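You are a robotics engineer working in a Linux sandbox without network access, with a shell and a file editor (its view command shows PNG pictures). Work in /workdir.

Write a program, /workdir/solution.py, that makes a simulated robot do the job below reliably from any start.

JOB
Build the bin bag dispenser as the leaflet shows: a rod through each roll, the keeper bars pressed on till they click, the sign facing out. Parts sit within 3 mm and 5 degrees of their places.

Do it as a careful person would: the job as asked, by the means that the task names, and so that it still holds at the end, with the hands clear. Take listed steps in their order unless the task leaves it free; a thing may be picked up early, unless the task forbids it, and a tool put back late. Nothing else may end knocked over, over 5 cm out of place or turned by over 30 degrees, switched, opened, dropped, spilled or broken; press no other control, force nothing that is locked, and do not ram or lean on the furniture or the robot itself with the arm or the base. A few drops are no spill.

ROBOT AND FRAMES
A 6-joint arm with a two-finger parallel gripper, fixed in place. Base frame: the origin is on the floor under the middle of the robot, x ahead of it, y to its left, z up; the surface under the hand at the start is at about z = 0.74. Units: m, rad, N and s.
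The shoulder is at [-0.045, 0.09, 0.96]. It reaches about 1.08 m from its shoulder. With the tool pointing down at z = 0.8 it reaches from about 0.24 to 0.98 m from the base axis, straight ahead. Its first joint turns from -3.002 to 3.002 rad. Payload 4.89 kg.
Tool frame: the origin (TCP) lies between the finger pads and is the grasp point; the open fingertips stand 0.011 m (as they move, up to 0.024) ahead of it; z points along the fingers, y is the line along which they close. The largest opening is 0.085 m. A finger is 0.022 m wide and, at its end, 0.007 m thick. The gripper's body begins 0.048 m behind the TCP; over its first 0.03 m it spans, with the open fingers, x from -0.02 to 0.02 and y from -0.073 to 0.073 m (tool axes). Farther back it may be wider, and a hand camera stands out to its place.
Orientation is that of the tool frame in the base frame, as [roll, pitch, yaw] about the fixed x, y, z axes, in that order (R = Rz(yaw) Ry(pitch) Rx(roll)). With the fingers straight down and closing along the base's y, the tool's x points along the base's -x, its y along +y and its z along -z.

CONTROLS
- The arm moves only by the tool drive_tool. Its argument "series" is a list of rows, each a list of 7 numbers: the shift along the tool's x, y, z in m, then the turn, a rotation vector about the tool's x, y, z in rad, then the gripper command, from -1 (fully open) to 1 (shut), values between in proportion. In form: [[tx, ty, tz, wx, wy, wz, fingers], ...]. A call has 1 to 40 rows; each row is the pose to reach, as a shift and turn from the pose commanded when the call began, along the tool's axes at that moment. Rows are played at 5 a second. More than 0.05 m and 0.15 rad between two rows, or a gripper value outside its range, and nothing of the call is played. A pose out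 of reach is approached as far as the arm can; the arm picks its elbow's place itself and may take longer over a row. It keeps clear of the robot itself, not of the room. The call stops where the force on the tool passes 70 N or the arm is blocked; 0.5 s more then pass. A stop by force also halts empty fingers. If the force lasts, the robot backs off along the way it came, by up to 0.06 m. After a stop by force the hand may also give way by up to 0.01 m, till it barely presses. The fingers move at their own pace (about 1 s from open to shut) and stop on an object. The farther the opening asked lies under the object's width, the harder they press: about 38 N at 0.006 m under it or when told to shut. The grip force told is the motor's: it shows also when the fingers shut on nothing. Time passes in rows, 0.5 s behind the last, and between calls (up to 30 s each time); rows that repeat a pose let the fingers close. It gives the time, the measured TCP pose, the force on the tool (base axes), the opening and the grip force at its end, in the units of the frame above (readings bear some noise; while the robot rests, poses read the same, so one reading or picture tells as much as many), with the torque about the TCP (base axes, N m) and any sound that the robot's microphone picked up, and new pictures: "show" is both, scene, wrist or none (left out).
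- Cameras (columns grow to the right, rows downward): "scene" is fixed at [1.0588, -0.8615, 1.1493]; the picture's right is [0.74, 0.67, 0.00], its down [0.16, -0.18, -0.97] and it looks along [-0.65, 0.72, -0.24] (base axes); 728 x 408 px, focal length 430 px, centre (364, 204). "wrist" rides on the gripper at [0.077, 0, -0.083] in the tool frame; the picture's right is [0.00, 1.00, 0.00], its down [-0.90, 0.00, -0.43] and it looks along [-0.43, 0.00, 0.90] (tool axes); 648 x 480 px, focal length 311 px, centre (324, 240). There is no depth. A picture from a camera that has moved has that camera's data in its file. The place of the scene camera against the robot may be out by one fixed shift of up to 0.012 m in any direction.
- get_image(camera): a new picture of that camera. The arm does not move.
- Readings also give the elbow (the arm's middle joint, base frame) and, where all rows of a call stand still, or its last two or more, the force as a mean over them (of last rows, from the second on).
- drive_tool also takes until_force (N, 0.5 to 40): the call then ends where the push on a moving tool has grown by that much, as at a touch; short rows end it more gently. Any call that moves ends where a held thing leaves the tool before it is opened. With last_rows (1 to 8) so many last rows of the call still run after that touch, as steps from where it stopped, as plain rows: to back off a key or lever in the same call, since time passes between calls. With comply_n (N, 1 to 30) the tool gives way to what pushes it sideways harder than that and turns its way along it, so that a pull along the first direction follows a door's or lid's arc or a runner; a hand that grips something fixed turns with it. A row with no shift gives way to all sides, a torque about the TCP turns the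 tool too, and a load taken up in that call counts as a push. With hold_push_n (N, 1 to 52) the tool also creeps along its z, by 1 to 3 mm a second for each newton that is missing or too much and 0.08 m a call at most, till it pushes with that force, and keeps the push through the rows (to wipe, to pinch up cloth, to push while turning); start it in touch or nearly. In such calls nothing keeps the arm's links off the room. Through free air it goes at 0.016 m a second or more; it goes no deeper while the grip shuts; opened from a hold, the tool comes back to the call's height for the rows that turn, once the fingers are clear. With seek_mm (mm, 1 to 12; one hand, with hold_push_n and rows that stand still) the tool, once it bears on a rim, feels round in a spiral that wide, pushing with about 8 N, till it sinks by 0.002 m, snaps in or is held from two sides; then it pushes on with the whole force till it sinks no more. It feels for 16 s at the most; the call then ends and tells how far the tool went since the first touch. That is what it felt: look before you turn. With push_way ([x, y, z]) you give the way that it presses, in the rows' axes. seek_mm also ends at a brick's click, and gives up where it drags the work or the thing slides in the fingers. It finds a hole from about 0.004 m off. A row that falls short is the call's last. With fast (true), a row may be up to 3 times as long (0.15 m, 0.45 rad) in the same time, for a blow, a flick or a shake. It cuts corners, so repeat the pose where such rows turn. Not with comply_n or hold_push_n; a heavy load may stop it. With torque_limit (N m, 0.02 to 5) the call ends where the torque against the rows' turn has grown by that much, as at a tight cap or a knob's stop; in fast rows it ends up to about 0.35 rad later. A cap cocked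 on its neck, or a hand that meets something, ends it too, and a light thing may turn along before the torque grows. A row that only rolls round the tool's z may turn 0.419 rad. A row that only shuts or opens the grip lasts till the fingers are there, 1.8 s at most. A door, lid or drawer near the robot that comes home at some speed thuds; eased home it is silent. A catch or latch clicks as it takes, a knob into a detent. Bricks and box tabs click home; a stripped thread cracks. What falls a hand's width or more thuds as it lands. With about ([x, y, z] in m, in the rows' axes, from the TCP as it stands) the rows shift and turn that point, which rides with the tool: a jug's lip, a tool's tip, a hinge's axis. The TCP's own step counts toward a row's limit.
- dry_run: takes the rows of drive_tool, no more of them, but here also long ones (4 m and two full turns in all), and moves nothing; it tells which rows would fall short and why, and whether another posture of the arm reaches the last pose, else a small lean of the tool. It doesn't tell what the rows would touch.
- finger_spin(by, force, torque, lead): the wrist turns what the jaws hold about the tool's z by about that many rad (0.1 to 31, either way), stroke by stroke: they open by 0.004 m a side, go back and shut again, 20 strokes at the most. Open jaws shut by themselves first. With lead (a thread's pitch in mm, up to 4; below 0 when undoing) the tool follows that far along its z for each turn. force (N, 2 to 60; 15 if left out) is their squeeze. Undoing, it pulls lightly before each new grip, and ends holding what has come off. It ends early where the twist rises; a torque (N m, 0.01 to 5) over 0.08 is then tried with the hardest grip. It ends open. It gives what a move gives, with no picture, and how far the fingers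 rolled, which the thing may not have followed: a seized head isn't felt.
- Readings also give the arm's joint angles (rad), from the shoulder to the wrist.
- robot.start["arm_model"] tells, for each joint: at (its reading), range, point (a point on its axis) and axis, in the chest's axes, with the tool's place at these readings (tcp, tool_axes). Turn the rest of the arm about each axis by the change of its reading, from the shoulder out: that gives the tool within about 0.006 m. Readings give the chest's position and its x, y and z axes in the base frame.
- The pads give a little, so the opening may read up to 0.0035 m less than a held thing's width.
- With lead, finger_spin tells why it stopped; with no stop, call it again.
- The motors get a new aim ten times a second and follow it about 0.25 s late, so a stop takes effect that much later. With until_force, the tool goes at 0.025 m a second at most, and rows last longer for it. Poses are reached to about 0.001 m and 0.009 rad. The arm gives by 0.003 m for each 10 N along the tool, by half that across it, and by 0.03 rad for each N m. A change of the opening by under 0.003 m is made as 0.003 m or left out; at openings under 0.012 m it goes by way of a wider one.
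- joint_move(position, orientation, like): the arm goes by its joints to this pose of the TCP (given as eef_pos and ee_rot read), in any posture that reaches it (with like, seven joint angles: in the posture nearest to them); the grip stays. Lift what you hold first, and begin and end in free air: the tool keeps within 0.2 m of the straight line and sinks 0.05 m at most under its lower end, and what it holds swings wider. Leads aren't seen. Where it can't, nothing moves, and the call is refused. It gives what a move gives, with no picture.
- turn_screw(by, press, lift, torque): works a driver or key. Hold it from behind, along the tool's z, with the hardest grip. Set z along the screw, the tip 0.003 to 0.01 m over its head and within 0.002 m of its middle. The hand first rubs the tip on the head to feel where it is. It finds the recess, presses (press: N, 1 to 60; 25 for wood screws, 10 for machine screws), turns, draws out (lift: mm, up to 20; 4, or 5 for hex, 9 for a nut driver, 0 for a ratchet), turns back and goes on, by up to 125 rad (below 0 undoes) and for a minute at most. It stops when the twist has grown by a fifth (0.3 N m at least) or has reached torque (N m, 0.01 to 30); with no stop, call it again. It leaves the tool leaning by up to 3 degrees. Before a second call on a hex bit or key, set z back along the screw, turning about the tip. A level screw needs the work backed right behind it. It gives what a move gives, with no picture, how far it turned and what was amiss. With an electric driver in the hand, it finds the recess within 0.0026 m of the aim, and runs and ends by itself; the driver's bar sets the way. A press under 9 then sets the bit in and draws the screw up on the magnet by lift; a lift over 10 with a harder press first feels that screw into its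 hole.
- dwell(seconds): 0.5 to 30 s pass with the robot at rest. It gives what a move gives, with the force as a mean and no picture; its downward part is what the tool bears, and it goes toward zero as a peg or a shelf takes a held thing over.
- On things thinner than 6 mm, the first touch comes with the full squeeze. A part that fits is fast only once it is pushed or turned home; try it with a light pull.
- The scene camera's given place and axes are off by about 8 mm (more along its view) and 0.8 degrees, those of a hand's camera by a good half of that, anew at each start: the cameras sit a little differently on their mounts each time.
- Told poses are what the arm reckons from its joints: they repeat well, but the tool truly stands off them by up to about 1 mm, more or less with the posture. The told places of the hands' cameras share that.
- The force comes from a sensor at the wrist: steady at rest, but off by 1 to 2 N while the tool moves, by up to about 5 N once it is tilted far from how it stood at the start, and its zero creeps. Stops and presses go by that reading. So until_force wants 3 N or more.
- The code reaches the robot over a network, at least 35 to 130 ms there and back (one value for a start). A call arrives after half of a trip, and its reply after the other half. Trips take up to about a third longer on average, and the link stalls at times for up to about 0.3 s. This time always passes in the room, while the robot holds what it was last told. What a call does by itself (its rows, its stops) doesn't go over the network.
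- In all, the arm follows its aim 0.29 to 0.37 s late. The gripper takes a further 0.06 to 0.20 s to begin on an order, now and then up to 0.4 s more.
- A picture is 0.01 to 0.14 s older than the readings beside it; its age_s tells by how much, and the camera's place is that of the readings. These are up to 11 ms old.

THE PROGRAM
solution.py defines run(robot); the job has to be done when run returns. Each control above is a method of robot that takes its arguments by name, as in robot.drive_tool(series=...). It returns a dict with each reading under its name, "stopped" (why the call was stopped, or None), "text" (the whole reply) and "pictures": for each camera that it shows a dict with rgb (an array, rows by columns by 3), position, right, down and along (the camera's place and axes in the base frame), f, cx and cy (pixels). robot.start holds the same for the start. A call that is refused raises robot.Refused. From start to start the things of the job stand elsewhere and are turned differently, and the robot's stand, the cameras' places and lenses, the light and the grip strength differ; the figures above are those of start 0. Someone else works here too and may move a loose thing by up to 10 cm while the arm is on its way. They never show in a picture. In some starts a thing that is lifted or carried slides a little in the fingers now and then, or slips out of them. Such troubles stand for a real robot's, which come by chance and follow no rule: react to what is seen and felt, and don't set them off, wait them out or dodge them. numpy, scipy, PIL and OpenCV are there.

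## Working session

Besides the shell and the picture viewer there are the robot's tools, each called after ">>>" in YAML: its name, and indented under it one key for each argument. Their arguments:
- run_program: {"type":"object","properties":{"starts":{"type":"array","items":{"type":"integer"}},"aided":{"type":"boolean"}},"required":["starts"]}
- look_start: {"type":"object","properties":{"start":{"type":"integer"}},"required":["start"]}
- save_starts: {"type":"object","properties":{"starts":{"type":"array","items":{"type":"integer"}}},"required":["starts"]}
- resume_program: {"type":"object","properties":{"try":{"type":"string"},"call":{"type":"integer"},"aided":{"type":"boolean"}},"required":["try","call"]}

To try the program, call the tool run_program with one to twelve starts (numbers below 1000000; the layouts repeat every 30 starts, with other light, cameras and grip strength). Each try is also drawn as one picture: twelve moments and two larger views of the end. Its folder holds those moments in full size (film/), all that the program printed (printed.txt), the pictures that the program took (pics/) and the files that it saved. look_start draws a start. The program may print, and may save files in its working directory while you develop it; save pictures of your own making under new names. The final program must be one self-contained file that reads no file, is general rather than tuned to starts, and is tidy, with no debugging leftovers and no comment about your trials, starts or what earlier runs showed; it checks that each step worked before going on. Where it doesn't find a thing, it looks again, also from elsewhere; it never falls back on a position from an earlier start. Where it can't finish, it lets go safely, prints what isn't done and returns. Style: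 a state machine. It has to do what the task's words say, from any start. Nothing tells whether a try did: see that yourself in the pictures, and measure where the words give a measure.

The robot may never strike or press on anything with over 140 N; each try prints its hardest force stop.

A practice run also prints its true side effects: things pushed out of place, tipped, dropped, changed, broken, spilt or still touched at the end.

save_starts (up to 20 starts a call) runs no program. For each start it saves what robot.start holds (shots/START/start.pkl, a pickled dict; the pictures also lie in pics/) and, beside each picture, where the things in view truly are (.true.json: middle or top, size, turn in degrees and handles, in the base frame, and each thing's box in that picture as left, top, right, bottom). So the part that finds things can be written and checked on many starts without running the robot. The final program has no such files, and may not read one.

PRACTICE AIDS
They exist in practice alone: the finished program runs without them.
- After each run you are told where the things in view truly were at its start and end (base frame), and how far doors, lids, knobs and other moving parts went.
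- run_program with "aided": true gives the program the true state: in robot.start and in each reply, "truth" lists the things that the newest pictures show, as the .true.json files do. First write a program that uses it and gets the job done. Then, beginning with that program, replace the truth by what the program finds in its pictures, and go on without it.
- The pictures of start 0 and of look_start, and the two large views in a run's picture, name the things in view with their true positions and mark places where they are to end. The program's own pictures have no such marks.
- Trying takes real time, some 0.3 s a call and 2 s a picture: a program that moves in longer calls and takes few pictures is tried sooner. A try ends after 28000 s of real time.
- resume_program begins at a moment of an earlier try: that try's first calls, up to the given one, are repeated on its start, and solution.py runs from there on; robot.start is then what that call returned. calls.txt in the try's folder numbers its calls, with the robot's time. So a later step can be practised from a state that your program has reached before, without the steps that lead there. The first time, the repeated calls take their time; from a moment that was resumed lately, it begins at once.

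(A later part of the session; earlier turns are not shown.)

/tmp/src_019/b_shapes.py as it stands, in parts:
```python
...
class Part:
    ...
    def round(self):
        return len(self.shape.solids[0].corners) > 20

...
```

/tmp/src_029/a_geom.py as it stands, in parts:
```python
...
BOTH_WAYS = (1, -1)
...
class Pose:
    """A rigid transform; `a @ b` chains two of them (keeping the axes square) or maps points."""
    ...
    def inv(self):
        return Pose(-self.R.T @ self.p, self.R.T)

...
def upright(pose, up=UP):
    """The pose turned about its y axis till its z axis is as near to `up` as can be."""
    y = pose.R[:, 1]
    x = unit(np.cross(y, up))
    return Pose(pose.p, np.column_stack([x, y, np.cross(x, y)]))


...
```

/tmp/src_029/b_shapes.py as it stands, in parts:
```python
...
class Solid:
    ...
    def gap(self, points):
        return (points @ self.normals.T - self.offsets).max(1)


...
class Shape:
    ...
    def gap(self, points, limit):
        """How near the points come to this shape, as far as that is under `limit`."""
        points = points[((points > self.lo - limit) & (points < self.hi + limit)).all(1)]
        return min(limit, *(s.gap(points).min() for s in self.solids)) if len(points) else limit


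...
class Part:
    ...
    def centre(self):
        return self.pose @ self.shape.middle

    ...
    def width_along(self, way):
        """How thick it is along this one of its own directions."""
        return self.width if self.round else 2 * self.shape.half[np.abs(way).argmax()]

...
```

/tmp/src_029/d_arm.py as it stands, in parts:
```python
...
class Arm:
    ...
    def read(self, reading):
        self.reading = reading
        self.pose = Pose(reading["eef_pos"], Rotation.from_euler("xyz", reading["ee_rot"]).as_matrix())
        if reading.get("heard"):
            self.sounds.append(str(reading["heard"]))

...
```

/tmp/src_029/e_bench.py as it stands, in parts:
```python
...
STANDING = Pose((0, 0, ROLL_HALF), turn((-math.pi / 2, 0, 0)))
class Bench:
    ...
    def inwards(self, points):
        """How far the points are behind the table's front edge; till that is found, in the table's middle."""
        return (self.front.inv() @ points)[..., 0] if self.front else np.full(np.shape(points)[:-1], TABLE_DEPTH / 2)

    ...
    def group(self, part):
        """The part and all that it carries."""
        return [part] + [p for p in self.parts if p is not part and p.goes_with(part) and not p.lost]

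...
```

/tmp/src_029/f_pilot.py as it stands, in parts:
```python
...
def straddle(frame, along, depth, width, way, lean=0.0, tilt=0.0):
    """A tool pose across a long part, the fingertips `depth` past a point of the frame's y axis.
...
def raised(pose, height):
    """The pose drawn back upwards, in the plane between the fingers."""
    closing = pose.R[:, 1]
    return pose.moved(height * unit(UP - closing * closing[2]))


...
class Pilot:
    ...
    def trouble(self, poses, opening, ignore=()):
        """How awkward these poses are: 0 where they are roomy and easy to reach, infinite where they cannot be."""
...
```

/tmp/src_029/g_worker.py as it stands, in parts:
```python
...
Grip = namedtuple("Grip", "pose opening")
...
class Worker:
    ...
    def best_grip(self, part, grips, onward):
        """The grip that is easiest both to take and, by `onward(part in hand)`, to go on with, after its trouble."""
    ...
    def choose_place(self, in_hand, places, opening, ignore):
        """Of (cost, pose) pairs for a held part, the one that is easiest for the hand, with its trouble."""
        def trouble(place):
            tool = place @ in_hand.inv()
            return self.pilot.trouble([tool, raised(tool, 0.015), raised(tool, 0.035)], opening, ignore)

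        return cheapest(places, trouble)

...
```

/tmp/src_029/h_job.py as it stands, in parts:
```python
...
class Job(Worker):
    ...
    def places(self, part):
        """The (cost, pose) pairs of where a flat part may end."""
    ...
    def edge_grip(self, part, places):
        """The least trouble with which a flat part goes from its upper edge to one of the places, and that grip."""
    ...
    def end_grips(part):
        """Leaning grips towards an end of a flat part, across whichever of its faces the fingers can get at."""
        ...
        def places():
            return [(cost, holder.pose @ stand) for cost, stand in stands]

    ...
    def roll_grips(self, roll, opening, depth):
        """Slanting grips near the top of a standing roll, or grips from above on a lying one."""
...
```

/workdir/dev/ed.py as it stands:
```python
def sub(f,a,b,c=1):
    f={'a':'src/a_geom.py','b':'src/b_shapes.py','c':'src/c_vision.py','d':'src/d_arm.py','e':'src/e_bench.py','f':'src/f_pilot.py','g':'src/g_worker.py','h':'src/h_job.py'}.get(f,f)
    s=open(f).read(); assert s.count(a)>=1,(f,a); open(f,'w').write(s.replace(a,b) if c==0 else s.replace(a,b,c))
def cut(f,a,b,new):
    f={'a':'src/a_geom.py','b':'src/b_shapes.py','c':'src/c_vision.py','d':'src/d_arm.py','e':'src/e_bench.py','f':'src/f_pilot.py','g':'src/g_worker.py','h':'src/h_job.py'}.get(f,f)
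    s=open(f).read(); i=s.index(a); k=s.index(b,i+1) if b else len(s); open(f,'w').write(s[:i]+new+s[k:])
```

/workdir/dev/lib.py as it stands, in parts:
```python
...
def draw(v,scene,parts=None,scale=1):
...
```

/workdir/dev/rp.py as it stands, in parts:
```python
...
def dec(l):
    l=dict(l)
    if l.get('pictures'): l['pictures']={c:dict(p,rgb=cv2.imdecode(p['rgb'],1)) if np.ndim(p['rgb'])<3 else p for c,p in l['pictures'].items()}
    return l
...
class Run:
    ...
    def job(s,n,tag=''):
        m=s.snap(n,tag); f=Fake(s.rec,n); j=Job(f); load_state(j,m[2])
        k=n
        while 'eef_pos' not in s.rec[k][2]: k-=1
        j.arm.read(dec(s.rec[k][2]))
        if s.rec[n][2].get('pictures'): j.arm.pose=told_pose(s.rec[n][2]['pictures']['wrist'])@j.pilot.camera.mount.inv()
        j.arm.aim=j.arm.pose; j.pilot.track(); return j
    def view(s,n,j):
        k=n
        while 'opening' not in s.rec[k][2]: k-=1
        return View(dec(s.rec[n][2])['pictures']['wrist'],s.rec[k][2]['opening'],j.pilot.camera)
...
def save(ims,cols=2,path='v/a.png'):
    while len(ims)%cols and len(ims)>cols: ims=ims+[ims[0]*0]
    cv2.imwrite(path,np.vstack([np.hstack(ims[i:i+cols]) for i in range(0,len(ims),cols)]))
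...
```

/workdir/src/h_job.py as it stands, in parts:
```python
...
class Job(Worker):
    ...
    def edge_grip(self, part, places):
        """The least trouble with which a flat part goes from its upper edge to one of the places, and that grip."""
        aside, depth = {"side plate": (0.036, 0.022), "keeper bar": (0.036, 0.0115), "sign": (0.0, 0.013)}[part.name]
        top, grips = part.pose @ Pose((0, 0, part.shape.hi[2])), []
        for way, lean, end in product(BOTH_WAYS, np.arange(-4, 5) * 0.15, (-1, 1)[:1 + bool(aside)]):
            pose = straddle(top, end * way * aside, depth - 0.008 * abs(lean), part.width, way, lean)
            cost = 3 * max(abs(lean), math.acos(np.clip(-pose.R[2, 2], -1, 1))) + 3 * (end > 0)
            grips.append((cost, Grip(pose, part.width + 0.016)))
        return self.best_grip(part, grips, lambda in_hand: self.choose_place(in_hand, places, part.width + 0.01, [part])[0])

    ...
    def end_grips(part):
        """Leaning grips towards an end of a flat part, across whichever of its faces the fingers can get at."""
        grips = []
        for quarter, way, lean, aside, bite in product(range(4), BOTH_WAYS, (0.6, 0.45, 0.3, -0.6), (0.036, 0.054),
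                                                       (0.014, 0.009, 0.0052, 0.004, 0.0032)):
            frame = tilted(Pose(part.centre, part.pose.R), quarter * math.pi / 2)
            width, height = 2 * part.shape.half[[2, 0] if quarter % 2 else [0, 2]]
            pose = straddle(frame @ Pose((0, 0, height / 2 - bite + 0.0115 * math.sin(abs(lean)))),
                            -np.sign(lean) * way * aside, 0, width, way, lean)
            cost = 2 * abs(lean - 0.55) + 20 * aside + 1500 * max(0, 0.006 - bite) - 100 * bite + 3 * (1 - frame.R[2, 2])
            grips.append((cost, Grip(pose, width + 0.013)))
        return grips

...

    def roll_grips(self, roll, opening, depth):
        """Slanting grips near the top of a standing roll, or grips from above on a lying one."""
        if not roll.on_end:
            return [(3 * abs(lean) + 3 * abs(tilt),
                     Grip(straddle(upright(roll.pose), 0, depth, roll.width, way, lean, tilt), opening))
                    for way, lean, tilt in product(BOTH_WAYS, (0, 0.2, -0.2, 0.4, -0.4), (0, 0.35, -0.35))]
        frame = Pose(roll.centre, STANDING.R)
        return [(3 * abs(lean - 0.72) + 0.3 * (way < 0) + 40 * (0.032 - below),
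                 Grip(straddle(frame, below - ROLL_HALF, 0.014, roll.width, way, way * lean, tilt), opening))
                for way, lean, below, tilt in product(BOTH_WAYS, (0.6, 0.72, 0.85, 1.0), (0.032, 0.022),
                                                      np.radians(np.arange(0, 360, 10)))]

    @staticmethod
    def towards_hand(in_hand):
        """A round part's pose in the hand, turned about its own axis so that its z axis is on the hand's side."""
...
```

```bash
cd /workdir && for f in runs/0{1,2}*/log.txt; do if ! grep -q DROP $f; then grep -n -m2 "slipped" $f | while IFS=: read n rest; do st=$(head -$n $f | grep '^==' | tail -1 | cut -c1-20); mv=$(head -$n $f | grep '^    \.' | tail -1 | cut -c1-75); fa=$(tail -n +$n $f | grep -m1 fallen | cut -c1-70); echo "$(basename $(dirname $f)) $st |$mv |$fa"; done; fi; done; sed -n 60,298p src/b_shapes.py
```

```text
019_start0 == PLATE 24 t 39.5 c |    .35 t=81.6 18r  [0.3083, 0.4677, 1.0016] F[-0.7, 0.8, 0.4] o=0.0 heard: |  fallen#42 side plate False table [0.336 0.49  0.77 ] [ 0.01 -0.    1
019_start3 == THREAD 87 t 173.5 |    .95 t=187.8 3r  [0.2637, 0.6866, 0.8039] F[0.6, -0.5, -0.4] o=0.0 STOP  |  fallen#247 rod False green roll [0.463 0.568 0.797] [-0.  0.  1.] er
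019_start3 == KEEPER 493 t 976. |    .506 t=1001.1 29r  [0.7049, 0.3704, 0.9795] F[0.7, -0.1, 1.1] o=0.0 hea |
022_start13 == LAY 86 t 157.1 cp |    .97 t=179.4 29r  [0.3664, 0.7307, 1.0903] F[0.7, -1.2, -0.8] o=0.0029 h |  fallen#106 blue roll True heap [0.383 0.911 0.766] [0.16 0.   0.99] 
022_start14 == KEEPER 308 t 621. |    .319 t=640.3 4r  [0.8247, 0.1061, 0.8295] F[-0.2, -0.2, -0.3] o=0.0 STO |  fallen#330 keeper bar True table [0.841 0.131 0.748] [0. 0. 1.] err 
024_start15 == PLATE 46 t 101.6  |    .55 t=115.9 4r  [0.6656, 0.2134, 0.8751] F[-0.7, 0.7, -0.3] o=0.0 STOP  |  fallen#66 side plate True plate rack [0.693 0.236 0.78 ] [-0. -0.  1
025_start13 == PLATE 24 t 37.9 c |    .32 t=79.2 3r  [0.5899, 0.2928, 0.8442] F[0.5, -0.2, 0.2] o=0.0 |  fallen#43 side plate True plate rack [0.61  0.317 0.779] [0. 0. 1.] 
025_start13 == PLATE 65 t 144.4  |    .73 t=156.9 3r  [0.6231, 0.2633, 0.8448] F[-0.2, -0.3, -0.7] o=0.0 STOP |  fallen#84 side plate True plate rack [0.645 0.289 0.779] [ 0.01 -0. 
025_start21 == SIGN 390 t 816.9  |    .405 t=847.5 14r  [0.5719, 0.6365, 0.9063] F[-0.5, 0.2, 0.2] o=0.0 hear |  fallen#416 sign False heap [0.571 0.637 0.77 ] [ 0.   -0.01  1.  ] e
026_start11 == PLATE 46 t 107.5  |    .57 t=126.6 19r  [0.4059, 0.4936, 1.0302] F[0.3, -0.7, 0.2] o=0.0 heard |  fallen#66 side plate True heap [0.51  0.453 0.781] [ 0. -0.  1.] err
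026_start11 == LAY 252 t 566.9 c |    .263 t=589.9 28r  [0.1877, 0.5883, 1.0901] F[-2.3, -0.3, -1.6] o=0.0 he |  fallen#272 black roll False heap [0.187 0.586 0.77 ] [-0.01 -1.    0
027_start0 == PLATE 46 t 84.9 c |    .54 t=103.2 3r  [0.5082, 0.2324, 0.8453] F[-0.7, 0.9, -0.5] o=0.0 STOP  |  fallen#65 side plate True plate rack [0.534 0.254 0.78 ] [-0. -0.  1
027_start29 == KEEPER 300 t 913. |    .313 t=950.4 29r  [0.8344, 0.1806, 0.9344] F[-0.5, 0.2, 0.2] o=0.0 STOP |  fallen#322 keeper bar True table [0.826 0.17  0.749] [0. 0. 1.] err 
028_start20 == PLATE 52 t 118.7  |    .60 t=133.4 3r  [0.4663, 0.1509, 0.8449] F[-0.5, -0.2, -1.1] o=0.0 STOP |  fallen#71 side plate True plate rack [0.494 0.17  0.779] [-0. -0.  1
028_start24 == PLATE 46 t 112.6  |    .54 t=126.2 3r  [0.6263, 0.2, 0.8451] F[-0.5, -0.3, -0.1] o=0.0 STOP st |  fallen#65 side plate True plate rack [0.649 0.225 0.779] [-0. -0.  1
        self.paint = paint
        self.corners = np.vstack([low, high])
        self.normals = np.vstack([normals, along, -along])
        self.offsets = np.r_[(normals * low).sum(1), hi, -lo]
        self.edges = []
        for i, normal in enumerate(normals):
            j = (i + 1) % len(normals)
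            self.edges += [(low[i], low[j], normal, -along), (high[i], high[j], normal, along),
                           (low[i], high[i], normals[i - 1], normal)]

    def entry(self, origin, rays):
        """Distance along each ray at which it enters (infinite where it misses), and the normal there."""
        rate = rays @ self.normals.T
        rate[np.abs(rate) < 1e-12] = 1e-12
        t = (self.offsets - origin @ self.normals.T) / rate
        entries = np.where(rate < 0, t, -np.inf)
        enter, leave = entries.max(1), np.where(rate > 0, t, np.inf).min(1)
        return np.where((enter < leave) & (enter > 0), enter, np.inf), self.normals[entries.argmax(1)]

    def gap(self, points):
        return (points @ self.normals.T - self.offsets).max(1)


def box(x, y, z, paint):
    (x0, x1), (y0, y1) = sorted(x), sorted(y)
    return Solid([(x0, y0), (x1, y0), (x1, y1), (x0, y1)], 2, *z, paint)


def barrel(radius, lo, hi, paint, sides, axis=1, scales=(1, 1)):
    angles = 2 * np.pi * (np.arange(sides) + 0.5) / sides
    return Solid(radius * np.column_stack([np.cos(angles), np.sin(angles)]), axis, lo, hi, paint, scales)


def chamfered(radius, half, length, end_radius, paint, sides):
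    scale = end_radius / radius
    return [barrel(radius, *span(half - length), paint, sides),
            barrel(radius, -half, length - half, paint, sides, scales=(scale, 1)),
            barrel(radius, half - length, half, paint, sides, scales=(1, scale))]


def span(half, middle=0.0):
    return middle - half, middle + half


class Shape:
    """Solids, with sample points along their edges. Long parts lie along their y axis."""

    def __init__(self, solids):
        self.solids = solids
        self.corners = np.vstack([s.corners for s in solids])
        self.lo, self.hi = self.corners.min(0), self.corners.max(0)
        self.middle, self.half = (self.lo + self.hi) / 2, (self.hi - self.lo) / 2
        self.radius = np.linalg.norm(self.corners - self.middle, axis=1).max()
        rows = []
        for solid in solids:
            for a, b, face1, face2 in solid.edges:
                length = np.linalg.norm(b - a)
                if length < 0.0017:
                    continue
                count = 1 if length < 0.0035 else max(3, int(length / (0.003 if length < 0.04 else 0.006)))
                trim = min(0.0012 / length, 0.3)
                for s in trim + (1 - 2 * trim) * (np.arange(count) + 0.5) / count:
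                    rows.append(np.r_[a + s * (b - a), (b - a) / length, face1, face2, solid.paint])
        rows = np.array(rows)
        self.points, self.tangents, self.face1, self.face2 = (rows[:, i:i + 3] for i in (0, 3, 6, 9))
        self.paints = rows[:, 12].astype(int)
        self.probes = np.vstack([self.corners, self.points, [s.corners.mean(0) for s in solids]])

    def gap(self, points, limit):
        """How near the points come to this shape, as far as that is under `limit`."""
        points = points[((points > self.lo - limit) & (points < self.hi + limit)).all(1)]
        return min(limit, *(s.gap(points).min() for s in self.solids)) if len(points) else limit


def base_shape():
    solids = [box(span(0.112), span(0.124, -0.010), (0, FLOOR), PALE),
              box(span(0.0795), span(0.0063, SIGN_SLOT_Y), (FLOOR, SIGN_SLOT_TOP), SLATE)]
    solids += [box(span(0.0083, x), span(0.1094), (FLOOR, CHANNEL_TOP), SLATE) for x in span(CHANNEL_X)]
    return Shape(solids)


def plate_shape():
    half, foot, bevel, notch = 0.105, 0.002, 0.003, 0.0065
    body = [(foot - half, 0), (half - foot, 0), (half, foot), (half, NOTCH_FLOOR), (-half, NOTCH_FLOOR), (-half, foot)]
    cuts = [-half] + [y + s * notch for y in (-NOTCH_PITCH, 0, NOTCH_PITCH) for s in (-1, 1)] + [half]
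    widths = [bevel] + [0.004] * 6 + [bevel]
    teeth = [[(a, NOTCH_FLOOR), (b, NOTCH_FLOOR), (b, PLATE_H - bevel), (b - wb, PLATE_H), (a + wa, PLATE_H),
              (a, PLATE_H - bevel)] for a, b, wa, wb in zip(cuts[::2], cuts[1::2], widths[::2], widths[1::2])]
    return Shape([Solid(outline, 0, *span(0.003), SLATE) for outline in [body] + teeth])


def sign_shape():
    """The print is on the side towards -x, with its blue field towards -y."""
    return Shape([box(span(0.002), span(SIGN_HALF), (0, SIGN_H), WHITE),
                  box((-0.00205, -0.002), span(0.0725), (0.002, SIGN_H - 0.002), PRINT)])


def rack_shape():
    solids = [box(span(0.063), span(0.085), (0, RACK_FLOOR), WOOD)]
    for x, slot in ((-RACK_PITCH, 0.0034), (0.0, 0.0034), (RACK_PITCH, 0.0024)):
        solids += [box((x + s * slot, x + s * (slot + 0.006)), span(0.06), (RACK_FLOOR, RIB_TOP), WOOD)
                   for s in (-1, 1)]
    return Shape(solids)


def rest_shape():
    solids = [box((0.05 * s, 0.06 * s), span(0.06), (0, 0.006), WOOD) for s in (-1, 1)]
    for y in span(0.066):
        solids.append(box(span(0.06), span(0.006, y), (0, REST_ROD_Z - ROD_R), WOOD))
        solids += [box((a * s, b * s), span(0.006, y), (REST_ROD_Z - ROD_R, 0.022), WOOD)
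                   for a, b in ((0.007, 0.033), (0.047, 0.06)) for s in (-1, 1)]
    return Shape(solids)


def roll_shape(paint):
    return Shape(chamfered(ROLL_R, ROLL_HALF, 0.001, ROLL_R - 0.001, paint, 28) +
                 [barrel(0.0124, *span(ROLL_HALF + 1e-4), WOOD, 20), barrel(BORE_R, *span(ROLL_HALF + 2e-4), BORE, 20)])


def rod_shape():
    return Shape(chamfered(ROD_R + 0.0001, ROD_HALF, 0.003, 0.0046, STEEL, 14))


def keeper_shape():
    return Shape([box(span(0.008), span(0.1095), (0, KEEPER_H), ORANGE)])


def leaflet_shape():
    """A board on a stand; its lower edge runs along x, and it leans back along y."""
    return Shape([Solid([(0, 0.002), (0.003, 0), (0.155, 0.263), (0.152, 0.265)], 0, *span(0.21), BOARD),
                  Solid([(0.01, 0), (0.15, 0), (0.15, 0.245)], 0, *span(0.15), PRINT)])


@lru_cache(None)
def hand_shape(millimetres):
    """Fingers, links, body and camera in the tool frame, at an opening of so many millimetres."""
    tip, inner = tips_ahead(millimetres / 1000), millimetres / 2000
    finger = [(inner, tip), (inner, tip - 0.057), (inner + 0.031, tip - 0.057), (inner + 0.031, tip - 0.047),
              (inner + 0.008, tip)]
    links = [(0.008, -0.095), (0.07, -0.095), (max(0.058, inner + 0.031), -0.065), (inner + 0.031, tip - 0.047),
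             (inner + 0.004, tip - 0.04), (0.007, -0.075)]
    solids = []
    for outline, half in ((finger, 0.0115), (links, 0.02)):
        solids.append(Solid(outline, 0, *span(half), PRINT))
        solids.append(Solid([(-y, z) for y, z in reversed(outline)], 0, *span(half), PRINT))
    solids.append(box(span(0.02), span(0.03), (-0.078, -0.05), PRINT))
    solids.append(barrel(0.042, -0.24, -0.078, PRINT, 12, axis=2))
    solids.append(box((-0.059, -0.03), span(0.024), (-0.13, -0.084), PRINT))
    solids.append(box((0.04, 0.102), span(0.022), (-0.122, -0.082), PRINT))
    return Shape(solids)


def pads_shape(opening):
    """The dark rubber of the two pads in the tool frame, and the fingers behind it."""
    tip, inner = tips_ahead(opening), opening / 2 + 0.0002
    outline = [(tip - 0.034, -0.011), (tip - 0.004, -0.011), (tip, -0.006), (tip, 0.005), (tip - 0.004, 0.011),
               (tip - 0.034, 0.011)]
    solids = []
    for s in (-1, 1):
        solids += [Solid(outline, 1, *sorted((s * inner, s * (inner + 0.002))), BLACK),
                   Solid(outline, 1, *sorted((s * (inner + 0.002), s * (inner + 0.007))), PRINT),
                   box(span(0.02), (s * (inner - 0.01), s * (inner + 0.01)), (-0.06, tip - 0.034), PRINT)]
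    return Shape(solids)


class Part:
    """A thing whose pose is kept relative to the thing that carries it.

    `width` is what the fingers span when they take it the usual way. When it is lost, its `berths` (where it last
    stood and where it was to go, each a carrier and a pose on it) and its `home` are the first places to look in.
    """

    def __init__(self, name, shape, carrier=None, local=Pose(), width=0.0):
        self.name, self.shape, self.width = name, shape, width
        self.carrier, self.local = carrier, local
        self.round = shape is not None and len(shape.solids[0].corners) > 20
        self.lost, self.tumbled = False, False
        self.home, self.berths = (carrier, local), []

    @property
    def pose(self):
        return self.local if self.carrier is None else self.carrier.pose @ self.local

    @pose.setter
    def pose(self, pose):
        self.local = pose if self.carrier is None else self.carrier.pose.inv() @ pose

    @property
    def centre(self):
        return self.pose @ self.shape.middle

    @property
    def known(self):
        return not self.lost and (self.carrier is None or self.carrier.known)

    @property
    def threaded(self):
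        return self.round and self.carrier.round

    @property
    def on_end(self):
        return abs(self.pose.R[2, 1]) > 0.7

    def flipped(self, *rotvec):
        """The pose after a turn about its own middle and axes."""
        return self.pose @ Pose(self.shape.middle, turn(rotvec)) @ Pose(-self.shape.middle)

    def width_along(self, way):
        """How thick it is along this one of its own directions."""
        return self.width if self.round else 2 * self.shape.half[np.abs(way).argmax()]

    def put_on(self, carrier, pose=None):
        self.carrier, self.pose = carrier, pose or self.pose

    def goes_with(self, other):
        return self is other or (self.carrier is not None and self.carrier.goes_with(other))

    def gap(self, other, limit):
        """How near two parts come, as far as that is under `limit`."""
        there = other.pose.inv() @ self.pose
        if np.linalg.norm(there @ self.shape.middle - other.shape.middle) > self.shape.radius + other.shape.radius + limit:
            return limit
        return min(other.shape.gap(there @ self.shape.probes, limit), self.shape.gap(there.inv() @ other.shape.probes, limit))


def cast(parts, origin, rays):
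    """Distance to, paint of and normal of what each ray meets first."""
    depth, paint, facing = np.full(len(rays), np.inf), np.full(len(rays), NOTHING), np.zeros((len(rays), 3))
    origin = np.broadcast_to(origin, rays.shape)
    for part in parts:
        pose = part.pose
        start, way = pose.inv() @ origin, rays @ pose.R
        near = np.flatnonzero(np.linalg.norm(np.cross(part.shape.middle - start, way), axis=1) < part.shape.radius)
        for solid in part.shape.solids if len(near) else ():
            t, normal = solid.entry(start[near], way[near])
            first = t < depth[near]
            hit = near[first]
            depth[hit], paint[hit], facing[hit] = t[first], solid.paint, normal[first] @ pose.R.T
    return depth, paint, facing
```

```bash
cd /workdir && cat > /tmp/t1.py <<'E'
exec(open('dev/rp.py').read())
import time
for r in ('29_2','29_3','29_8','29_9','29_13'):
    R=Run(r); n=[m[0] for m in R.models if m[1]=='setback'][-2]
    j=R.job(n,'setback'); roll=j.bench.rolls[0]
    print(r,n,roll.carrier.name,roll.centre.round(3),roll.pose.R[:,1].round(2),'inw',j.bench.inwards(roll.centre).round(3),[ (p.name,round(roll.gap(p,0.03),3)) for p in j.bench.scene if p is not roll and roll.gap(p,0.03)<0.03])
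    t=time.time(); ok=[]; group=j.bench.group(roll)
    for way,lean,tilt,along,depth,op in product(BOTH_WAYS,(0,.4,-.4,.8,-.8),(0,.35,-.35,.7,-.7),(0,.035,-.035,.068,-.068),(0.012,0.004,-0.003),(0.07,0.058)):
        pose=straddle(upright(roll.pose),along,depth,roll.width,way,lean,tilt)
        tr=j.pilot.trouble([raised(pose,h) for h in (0,0.015,0.03)],op,group)
        if tr<math.inf: ok.append((round(tr,1),way,lean,tilt,along,depth,op))
    print(len(ok),'%.0fs'%(time.time()-t)); 
    for o in sorted(ok,key=lambda o:o[0]+3*abs(o[2])+3*abs(o[3])+30*abs(o[4])+300*(0.012-o[5]))[:5]: print('   ',o)
E
python /tmp/t1.py
```

```text
29_2 100 heap [0.388 0.629 0.784] [-0.64 -0.74 -0.21] inw 0.217 [('base', np.float64(0.003)), ('rod rest', np.float64(0.002)), ('side plate', np.float64(-0.0)), ('rod', np.float64(0.004)), ('rod', np.float64(0.021))]
150 3s
    (np.float64(0.7), -1, 0, 0, -0.068, 0.012, 0.07)
    (np.float64(0.7), -1, 0, 0, -0.068, 0.012, 0.058)
    (np.float64(0.0), -1, 0, -0.35, -0.068, 0.012, 0.07)
    (np.float64(0.2), -1, -0.4, 0, -0.068, 0.012, 0.07)
    (np.float64(0.5), -1, 0, -0.35, -0.068, 0.012, 0.058)
29_3 100 heap [0.236 0.855 0.768] [-0.99  0.14 -0.01] inw 0.277 [('rod rest', np.float64(0.006)), ('green roll', np.float64(-0.003)), ('rod', np.float64(0.005))]
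73 2s
    (0.0, -1, 0.4, 0, 0.068, 0.012, 0.07)
    (0.0, -1, 0.4, 0, 0.068, 0.012, 0.058)
    (np.float64(2.0), 1, -0.4, 0, 0.068, 0.012, 0.07)
    (np.float64(2.0), 1, -0.4, 0, 0.068, 0.012, 0.058)
    (0.0, -1, 0.4, 0, 0.068, 0.004, 0.07)
29_8 203 heap [0.563 0.276 0.767] [ 0.66  0.75 -0.06] inw 0.248 [('base', np.float64(-0.001)), ('plate rack', np.float64(0.004)), ('side plate', np.float64(0.006)), ('rod', np.float64(-0.024))]
43 2s
    (np.float64(0.6), 1, 0, 0.35, 0.068, 0.004, 0.07)
    (np.float64(0.6), -1, 0, 0.35, 0.068, 0.004, 0.07)
    (np.float64(0.7), 1, 0, 0.35, 0.068, 0.004, 0.058)
    (np.float64(0.7), -1, 0, 0.35, 0.068, 0.004, 0.058)
    (np.float64(1.2), 1, -0.4, 0, 0.068, 0.004, 0.07)
29_9 106 heap [0.436 1.014 0.761] [-0.5   0.87  0.  ] inw 0.532 [('green roll', np.float64(0.018))]
0 1s
29_13 163 heap [0.395 0.965 0.766] [-0.34 -0.94  0.01] inw 0.467 []
26 1s
    (np.float64(0.1), -1, 0.4, -0.35, 0.035, 0.004, 0.07)
    (np.float64(0.1), -1, 0.4, -0.35, 0.035, 0.004, 0.058)
    (np.float64(1.3), -1, 0.4, 0, 0.035, 0.004, 0.07)
    (np.float64(1.3), -1, 0.4, 0, 0.035, 0.004, 0.058)
    (0.0, -1, 0.4, -0.35, 0.068, 0.004, 0.07)
```

```bash
cd /workdir && cat > /tmp/e.py <<'E'
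exec(open('dev/ed.py').read())
cut('h','    def roll_grips(self','        frame = Pose(roll.centre, STANDING.R)','''    def roll_grips(self, roll, opening, depth):
        """Slanting grips near the top of a standing roll, or grips from above on a lying one.

        A fallen roll may be hemmed in, so it may also be taken near an end or with the fingertips alone.
        """
        if not roll.on_end:
            choices = (0, 0.2, -0.2, 0.4, -0.4), (0, 0.35, -0.35), (0,), (depth,)
            if roll.carrier is self.bench.astray:
                choices = ((0, 0.4, -0.4, 0.8, -0.8), (0, 0.35, -0.35, 0.7, -0.7, 1.0, -1.0),
                           (0, 0.035, -0.035, 0.068, -0.068), (depth, 0.004, -0.002))
            return [(3 * abs(lean) + 3 * abs(tilt) + 30 * abs(along) + 300 * (depth - reach),
                     Grip(straddle(upright(roll.pose), along, reach, roll.width, way, lean, tilt), opening))
                    for way, lean, tilt, along, reach in product(BOTH_WAYS, *choices)]
''')
E
python /tmp/e.py; cat dev/ed.py; for r in 21_4 21_5 22_16 22_15 25_21; do echo "--- $r"; dev/lg $r | grep -n -E '^!!|fallen|DROP' | head -8 | cut -c1-150; done
```

```text
def sub(f,a,b,c=1):
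    f={'a':'src/a_geom.py','b':'src/b_shapes.py','c':'src/c_vision.py','d':'src/d_arm.py','e':'src/e_bench.py','f':'src/f_pilot.py','g':'src/g_worker.py','h':'src/h_job.py'}.get(f,f)
    s=open(f).read(); assert s.count(a)>=1,(f,a); open(f,'w').write(s.replace(a,b) if c==0 else s.replace(a,b,c))
def cut(f,a,b,new):
    f={'a':'src/a_geom.py','b':'src/b_shapes.py','c':'src/c_vision.py','d':'src/d_arm.py','e':'src/e_bench.py','f':'src/f_pilot.py','g':'src/g_worker.py','h':'src/h_job.py'}.get(f,f)
    s=open(f).read(); i=s.index(a); k=s.index(b,i+1) if b else len(s); open(f,'w').write(s[:i]+new+s[k:])
--- 21_4
42:    .65 DROP plate row 8/19 [0.4947, 0.3924, 1.0298] o=0.0
43:!! the part has slipped out of the fingers
44:  fallen#74 side plate True heap [0.48  0.435 0.756] [ 1.   -0.05  0.01] err [0.5, 1.2, 0.7] tilt 90
47:!! there is no room to take the side plate
50:!! there is no room to take the side plate
53:!! there is no room to take the side plate
56:!! there is no room to take the side plate
59:!! there is no room to take the side plate
--- 21_5
38:    .59 DROP plate row 15/19 [0.4759, 0.4745, 0.9826] o=0.0
39:!! the part has slipped out of the fingers
40:  fallen#68 side plate True base [0.5   0.499 0.781] [-0.01  0.    1.  ] err [1.2, 0.2, -8.2] tilt 5
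67:    .111 DROP bar row 26/32 [0.6391, 0.334, 0.9799] o=0.0
68:!! the part has slipped out of the fingers
70:  fallen#120 keeper bar True table [0.651 0.344 0.748] [0. 0. 1.] err [-0.5, 0.5, 0.1] tilt 90
78:!! there is no room to take the keeper bar
83:!! there is no room to take the keeper bar
--- 22_16
240:!! there is no room to put the sign down
242:!! there is no room to put the sign down
244:  fallen#398 sign True plate rack [0.699 0.291 0.765] [ 0. -0.  1.] err [1.2, -0.2, 0.6] tilt 0
258:!! there is no room to put the sign down
260:!! there is no room to put the sign down
262:  fallen#434 sign True heap [0.729 0.265 0.743] [-1.   -0.   -0.04] err [-1.4, 0.5, 1.2] tilt 90
264:!! there is no room to take the sign
266:!! there is no room to take the sign
--- 22_15
132:!! the rod is not where it was
133:  fallen#214 rod False green roll [0.661 0.24  0.778] [0. 0. 1.] err [0.0, -1.6, 0.4] tilt 90
134:  fallen#222 rod True green roll [0.661 0.24  0.778] [0. 0. 1.] err [0.0, -1.6, 0.4] tilt 90
245:!! the fingers did not shut on the sign
253:!! the fingers did not shut on the sign
262:!! the fingers did not shut on the sign
267:!! the sign is not where it was
268:  fallen#437 sign False heap [0.687 0.246 0.793] [ 0.18 -0.98  0.05] err [7.0, 27.4, 0.5] tilt 90
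--- 25_21
111:!! the arm was held up on its way
113:  fallen#172 green roll True table [0.308 0.877 0.822] [-0. -1.  0.] err [0.2, -0.4, 1.1] tilt 0
230:!! the fingers met something on the way down to the keeper bar
233:!! no longer in its place: keeper bar
235:  fallen#369 keeper bar True table [0.751 0.277 0.749] [0. 0. 1.] err [-0.1, 0.1, 0.6] tilt 0
259:!! the part has slipped out of the fingers
260:  fallen#416 sign False heap [0.571 0.637 0.77 ] [ 0.   -0.01  1.  ] err [-5.3, -0.1, -6.0] tilt 0
261:  fallen#424 sign False heap [0.571 0.637 0.77 ] [ 0.   -0.01  1.  ] err [-5.3, -0.1, -6.0] tilt 0
```

```bash
cd /workdir && cat > /tmp/e.py <<'E'
exec(open('dev/ed.py').read())
cut('h','        aside, depth = {"side plate"','        return self.best_grip(part, grips, lambda in_hand','''        asides, depth = {"side plate": ((0.036, 0.075), 0.022), "keeper bar": ((0.036, 0.066, 0.096), 0.0115),
                         "sign": ((0.0, 0.04), 0.013)}[part.name]
        top, grips = part.pose @ Pose((0, 0, part.shape.hi[2])), []
        for way, lean, aside in product(BOTH_WAYS, np.arange(-4, 5) * 0.15, {end * a for a in asides for end in BOTH_WAYS}):
            pose = straddle(top, way * aside, depth - 0.008 * abs(lean), part.width, way, lean)
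            cost = 3 * max(abs(lean), math.acos(np.clip(-pose.R[2, 2], -1, 1))) + 3 * (aside > 0)
            grips.append((cost + 300 * (abs(aside) - asides[0]), Grip(pose, part.width + 0.016)))
''')
sub('h','''        for quarter, way, lean, aside, bite in product(range(4), BOTH_WAYS, (0.6, 0.45, 0.3, -0.6), (0.036, 0.054),
                                                       (0.014, 0.009, 0.0052, 0.004, 0.0032)):''','''        for quarter, way, lean, aside, bite in product(range(4), BOTH_WAYS, (0.6, 0.45, 0.3, -0.6),
                                                       np.arange(0.036, part.shape.hi[1] - 0.012, 0.018),
                                                       (0.014, 0.009, 0.0052, 0.004, 0.0032)):''')
E
python /tmp/e.py; cat > /tmp/t2.py <<'E'
exec(open('dev/rp.py').read())
import time
ims=[]
for r,n,name in (('21_4',74,'side plate'),('21_5',120,'keeper bar'),('22_16',434,'sign'),('25_21',416,'sign')):
    R=Run(r); j=R.job(n,'fallen'); b=j.bench
    part=next((p for p in b.parts if p.name==name and (p.tumbled or p.carrier is b.astray)),None) or next(p for p in b.parts if p.name==name)
    part.lost=False
    print(r,part.carrier.name,part.centre.round(3),part.pose.R[2].round(2),[ (p.name,round(float(part.gap(p,0.03)),3)) for p in b.scene if p is not part and part.gap(p,0.03)<0.03])
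    t=time.time()
    try:
        c,g=j.edge_grip(part,j.places(part)); print('  edge',c,g and (part.pose.inv()@g.pose).p.round(3))
        holder,entry,stands=j.stands(part)
        on=lambda ih: j.choose_place(ih,[(c,holder.pose@s) for c,s in stands],part.width_along(ih.R[1])+0.01,[part])[0]
        c,g=j.best_grip(part,j.end_grips(part),on); print('  end',c,g and (part.pose.inv()@g.pose).p.round(3),'%.0fs'%(time.time()-t))
        c,g=j.best_grip(part,j.end_grips(part),lambda ih:0); print('  any',c,g and (part.pose.inv()@g.pose).p.round(3))
    except Exception as e: print('  exc',repr(e))
    ims+=[draw(R.view(n-2,j),b.scene)] if R.rec[n-2][2].get('pictures') else [draw(R.view(n,j),b.scene)]
save(ims,2)
E
python /tmp/t2.py
```

```text
21_4 heap [0.48  0.435 0.756] [ 1.   -0.05  0.01] [('base', -0.001), ('side plate', 0.01)]
  edge inf None
  end inf None 0s
  any inf None
21_5 table [0.651 0.344 0.748] [0. 0. 1.] [('base', 0.001), ('plate rack', 0.001), ('side plate', 0.014)]
  edge inf None
  end inf None 1s
  any inf None
22_16 heap [0.729 0.265 0.743] [-1.   -0.   -0.04] [('plate rack', 0.002)]
  edge inf None
  end inf None 1s
  any inf None
25_21 heap [0.571 0.637 0.77 ] [ 0.   -0.01  1.  ] [('base', -0.004), ('black roll', 0.01), ('keeper bar', 0.018), ('keeper bar', 0.019), ('side plate', 0.017), ('side plate', 0.017)]
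  edge 6.683089890728504 [-0.    -0.     0.047]
  end 34.36699995184259 [-0.     0.043  0.054] 2s
  any 1.454610971457896 [-0.     0.043  0.054]
```

View /workdir/v/a.png

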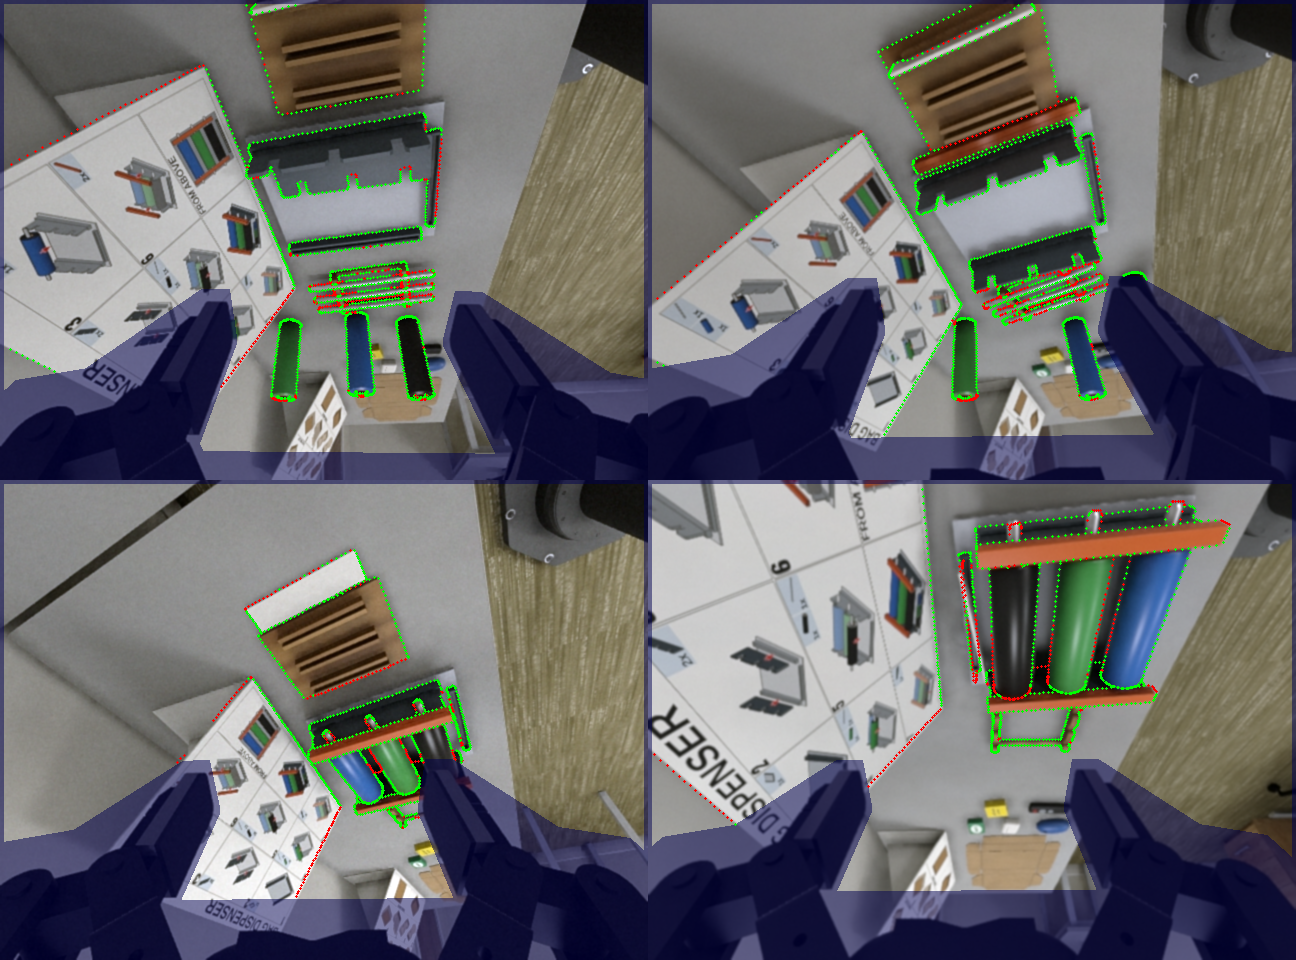

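```bash
cd /workdir && cat src/a_geom.py | sed -n 1,106p
```

```text
import math
from collections import Counter, namedtuple
from enum import Enum
from functools import cached_property, lru_cache
from itertools import islice, product

import cv2
import numpy as np
from scipy.ndimage import distance_transform_edt
from scipy.spatial.transform import Rotation

UP = np.array([0.0, 0.0, 1.0])
EYE = np.eye(3)
BOTH_WAYS = (1, -1)


# ---------------------------------------------------------------- geometry

def vec(*values):
    return np.array(values, float)


def unit(v):
    return np.asarray(v, float) / np.linalg.norm(v)


def level(heading):
    return vec(math.cos(heading), math.sin(heading), 0.0)


def heading_of(v):
    return math.atan2(v[1], v[0])


def wrap(angle):
    return (angle + math.pi) % (2 * math.pi) - math.pi


def turn(rotvec):
    return cv2.Rodrigues(np.asarray(rotvec, float))[0]


def rotvec_of(R):
    return Rotation.from_matrix(R).as_rotvec()


class Pose:
    """A rigid transform; `a @ b` chains two of them (keeping the axes square) or maps points."""

    def __init__(self, p=(0, 0, 0), R=EYE):
        self.p, self.R = np.array(p, float), np.array(R, float)

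    def __matmul__(self, other):
        if isinstance(other, Pose):
            R = self.R @ other.R
            return Pose(self.p + self.R @ other.p, R @ (1.5 * EYE - 0.5 * R.T @ R))
        return np.asarray(other, float) @ self.R.T + self.p

    def inv(self):
        return Pose(-self.R.T @ self.p, self.R.T)

    def moved(self, shift):
        return Pose(self.p + shift, self.R)

    def at_height(self, z):
        return Pose((self.p[0], self.p[1], z), self.R)

    @property
    def yaw(self):
        return heading_of(self.R[:, 0])


def flat(x, y, z, yaw=0.0):
    return Pose((x, y, z), turn(UP * yaw))


def turned_round(pose, way):
    return pose @ flat(0, 0, 0, 0 if way > 0 else math.pi)


def tilted(pose, tilt):
    return pose @ Pose(R=turn((0, tilt, 0)))


def upright(pose, up=UP):
    """The pose turned about its y axis till its z axis is as near to `up` as can be."""
    y = pose.R[:, 1]
    x = unit(np.cross(y, up))
    return Pose(pose.p, np.column_stack([x, y, np.cross(x, y)]))


def hand_axes(heading, lean=0.0):
    """Tool axes with the fingers down, leaning towards `heading`, the camera behind them."""
    ahead = level(heading)
    z = ahead * math.sin(lean) - UP * math.cos(lean)
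    x = -ahead * math.cos(lean) - UP * math.sin(lean)
    return np.column_stack([x, np.cross(z, x), z])


FINGER_HALF = 0.0114     # half the width of a finger, near its tip


def tips_ahead(opening):
    """How far the fingertips stand ahead of the TCP at this opening."""
    return math.sqrt(0.0575 ** 2 - (opening / 2 - 0.0057) ** 2) - 0.033
```

```bash
cd /workdir && awk '/^class Hunt/,0' src/c_vision.py; dev/lg 29_17 | grep -n -E '^!!|fallen|DROP|==' | cut -c1-150 | head -40
```

```text
class Hunt:
    """Looks for a long part in any pose, by patches of its colour that the known things do not account for.

    Poses are given as arrays of the part's middles and axes.
    """

    def __init__(self, views, scene, part):
        self.views, self.part = views, part
        self.images = [self.image_of(view, scene) for view in views]
        length, rim = part.shape.half[1], 0.008
        middle, tips = np.linspace(-0.8, 0.8, 13) * length, length - vec(0.004, 0.009, 0.015)
        steel = part.shape.paints[0] == STEEL        # it shows only by the glint along its top
        across, self.lift = ([0], 0.75 * ROD_R * UP) if steel else ([-0.75, 0, 0.75], 0.0)
        groups = [(0.6, product(middle, across, [0]))]
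        for s in (-1, 1):
            groups += [(0.2, product(s * tips, across, [0])), (-0.3, product(middle, [s], [s * rim])),
                       (-0.15, product(s * (length + rim * vec(0.6, 1.2)), across, [0]))]
        groups = [(share, list(spots)) for share, spots in groups]
        self.spots = np.vstack([spots for _, spots in groups])
        self.shares = np.concatenate([[share / len(spots)] * len(spots) for share, spots in groups])

    def image_of(self, view, scene):
        """For each pixel: how much it looks like the part, whether that tells anything, and the scene's distance."""
        rows, columns = view.camera.size
        pixels = np.mgrid[1:columns:3.0, 1:rows:3.0].T
        depth, paint, _ = cast(scene, view.pose.p, view.rays(pixels.reshape(-1, 2)))
        own = self.part.shape.paints[0]
        rivals = [own, BOARD, PRINT] + [STEEL, WHITE, BLUE, GREEN, BLACK, BORE] * (own in (STEEL, WHITE, BLACK))
        depth, taken = (cv2.resize(a.reshape(pixels.shape[:2]).astype(np.float32), (columns, rows),
                                   interpolation=cv2.INTER_NEAREST) for a in (depth.clip(0, 9), np.isin(paint, rivals)))
        alike = view.standing_out(own)
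        telling = view.clear * (1 - alike * cv2.dilate(taken, np.ones((5, 5), np.uint8)))
        return np.dstack([alike * telling, telling, depth]).astype(np.float32)

    def merit(self, p, R, images=None, least=0.7):
        """How well each pose fills a patch in every view; `least` is the share of the part that has to show."""
        half, total = self.part.shape.half * (1, 0, 1), 0.0
        p = p + self.lift
        for view, image in zip(self.views, images or self.images):
            side = np.cross(R[:, :, 1], p - view.pose.p)
            side /= np.linalg.norm(side, axis=1, keepdims=True)
            corner = half * np.sign(np.einsum("nij,ni->nj", R, side))
            across = side * half[0] if self.part.round else np.einsum("nij,nj->ni", R, corner)
            points = p[:, None] + self.spots @ np.stack([R[:, :, 1], across, side], 1)
            alike, telling, depth = view.sample(image, view.project(points)[0]).transpose(2, 0, 1)
            shown = np.linalg.norm(points - view.pose.p, axis=2) < depth + 0.006
            total += (alike * shown) @ self.shares / np.maximum((telling * shown) @ self.shares.clip(0), least)
        return total / len(self.views)

    def merit_of(self, poses, least=0.7):
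        return self.merit(np.array([q @ self.part.shape.middle for q in poses]), np.array([q.R for q in poses]), least=least)

    def seeds(self, centre, reach, chance):
        """Poses through pairs of places that look like the part in all views."""
        places = np.r_[centre[:2], TABLE_Z] + chance.uniform((-reach, -reach, 0), (reach, reach, 0.11), (600, 500, 3))
        votes = 0.0
        for view, image in zip(self.views, self.images):
            alike, telling, _ = view.sample(image, view.project(places)[0]).transpose(2, 0, 1)
            votes += alike - 0.6 * telling
        places = places.reshape(-1, 3)[np.argsort(-votes.ravel() - 0.2 * chance.random(votes.size))[:3000]]
        a, b = places[chance.integers(len(places), size=(2, 100000))]
        apart = np.linalg.norm(a - b, axis=1) / self.part.shape.half[1]
        a, b = (q[(apart > 0.7) & (apart < 2)][:6000] for q in (a, b))
        y = (a - b) / np.linalg.norm(a - b, axis=1, keepdims=True)
        x = np.cross(y, chance.normal(size=y.shape))
        x /= np.linalg.norm(x, axis=1, keepdims=True)
        return (a + b) / 2, np.stack([x, y, np.cross(x, y)], 2)

    def poses(self, centre, reach, count):
        """The likeliest poses, unlike each other, that a random climb from the seeds ends in."""
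        chance, half = np.random.default_rng(0), self.part.shape.half
        p, R = self.seeds(centre, reach, chance)
        for blur, stride, keep in ((4, 0.012, 600), (2, 0.005, 300), (0.8, 0.002, 150)) if len(p) else ():
            images = [np.dstack([cv2.GaussianBlur(image[..., :2], (0, 0), blur), image[..., 2]]) for image in self.images]
            merit = self.merit(p, R, images)
            p, R, merit = (a[np.argsort(-merit)[:keep]] for a in (p, R, merit))
            for _ in range(90):
                step = chance.normal(size=(len(p), 6)) * (chance.random((len(p), 6)) < 0.5) * stride
                new_R = R @ Rotation.from_rotvec(step[:, 3:] / (half[1], 0.02, half[1])).as_matrix()
                new_p = p + np.einsum("nij,nj->ni", R, step[:, :3])
                under = np.abs(new_R[:, 2, 1]) * half[1] + half[0] if self.part.round else np.abs(new_R[:, 2]) @ half
                new_p[:, 2] = np.maximum(new_p[:, 2], TABLE_Z + under)
                new = self.merit(new_p, new_R, images)
                p[new > merit], R[new > merit], merit = new_p[new > merit], new_R[new > merit], np.maximum(merit, new)
        found = []
        for k in np.argsort(-merit) if len(p) else ():
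            if all(np.linalg.norm(p[k] - q.p) > 0.012 or abs(R[k][:, 1] @ q.R[:, 1]) < 0.98 for q in found):
                found.append(Pose(p[k], R[k]))
        return [pose @ Pose(-self.part.shape.middle) for pose in found[:count]]
1:== SURVEY 0 t 0 cpu 1
18:== PLATE 24 t 44.6 cpu 62
34:== PLATE 50 t 114.6 cpu 68
39:== PLATE 52 t 118.6 cpu 69
51:== PLATE 72 t 153.7 cpu 74
56:== LAY 74 t 157.6 cpu 75
62:    .87 DROP roll row 6/28 [0.156, 0.6659, 1.0901] o=0.0
63:!! the part has slipped out of the fingers
65:  fallen#96 blue roll True table [0.159 0.694 0.822] [ 0. -1.  0.] err [-0.8, -0.0, 0.1] tilt 0
66:== LAY 96 t 206.9 cpu 90
77:== THREAD 115 t 263.9 cpu 103
82:    .128 DROP rod row 16/24 [0.5262, 0.5329, 1.0908] o=0.0
83:!! the part has slipped out of the fingers
84:  fallen#137 rod False heap [0.538 0.559 0.77 ] [ 0.19 -0.54  0.82] err [-23.9, 99.7, 100.4] tilt 90
85:  fallen#145 rod False heap [0.538 0.559 0.77 ] [ 0.19 -0.54  0.82] err [-23.9, 99.7, 100.4] tilt 90
86:  fallen#161 rod False heap [0.538 0.559 0.77 ] [ 0.19 -0.54  0.82] err [-23.9, 99.7, 100.4] tilt 90
87:== THREAD 161 t 361.9 cpu 122
101:== CENTRE 187 t 421.7 cpu 127
109:== HANG 197 t 444.9 cpu 128
116:    .210 DROP roll+rod row 12/21 [0.5514, 0.5008, 0.9803] o=0.0
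117:!! the part has slipped out of the fingers
119:  fallen#219 rod False blue roll [0.465 0.531 0.77 ] [0.01 0.   1.  ] err [-0.9, -35.6, 0.7] tilt 90
120:  fallen#219 blue roll True heap [0.465 0.531 0.774] [-0.01 -0.    1.  ] err [1.0, 0.6, 1.1] tilt 90
121:  fallen#227 rod False heap [0.538 0.559 0.77 ] [ 0.19 -0.54  0.82] err [61.3, 12.4, -4.4] tilt 90
122:  fallen#235 rod False heap [0.538 0.559 0.77 ] [ 0.19 -0.54  0.82] err [61.3, 12.4, -4.4] tilt 90
123:  fallen#251 rod False heap [0.538 0.559 0.77 ] [ 0.19 -0.54  0.82] err [61.3, 12.4, -4.4] tilt 90
124:== LAY 251 t 582.7 cpu 171
135:== CENTRE 270 t 637.6 cpu 183
148:== HANG 288 t 673.7 cpu 186
161:== TRIM 308 t 726.6 cpu 208
174:== TRIM 333 t 780.8 cpu 211
177:== INSPECT 335 t 784.6 cpu 212
```

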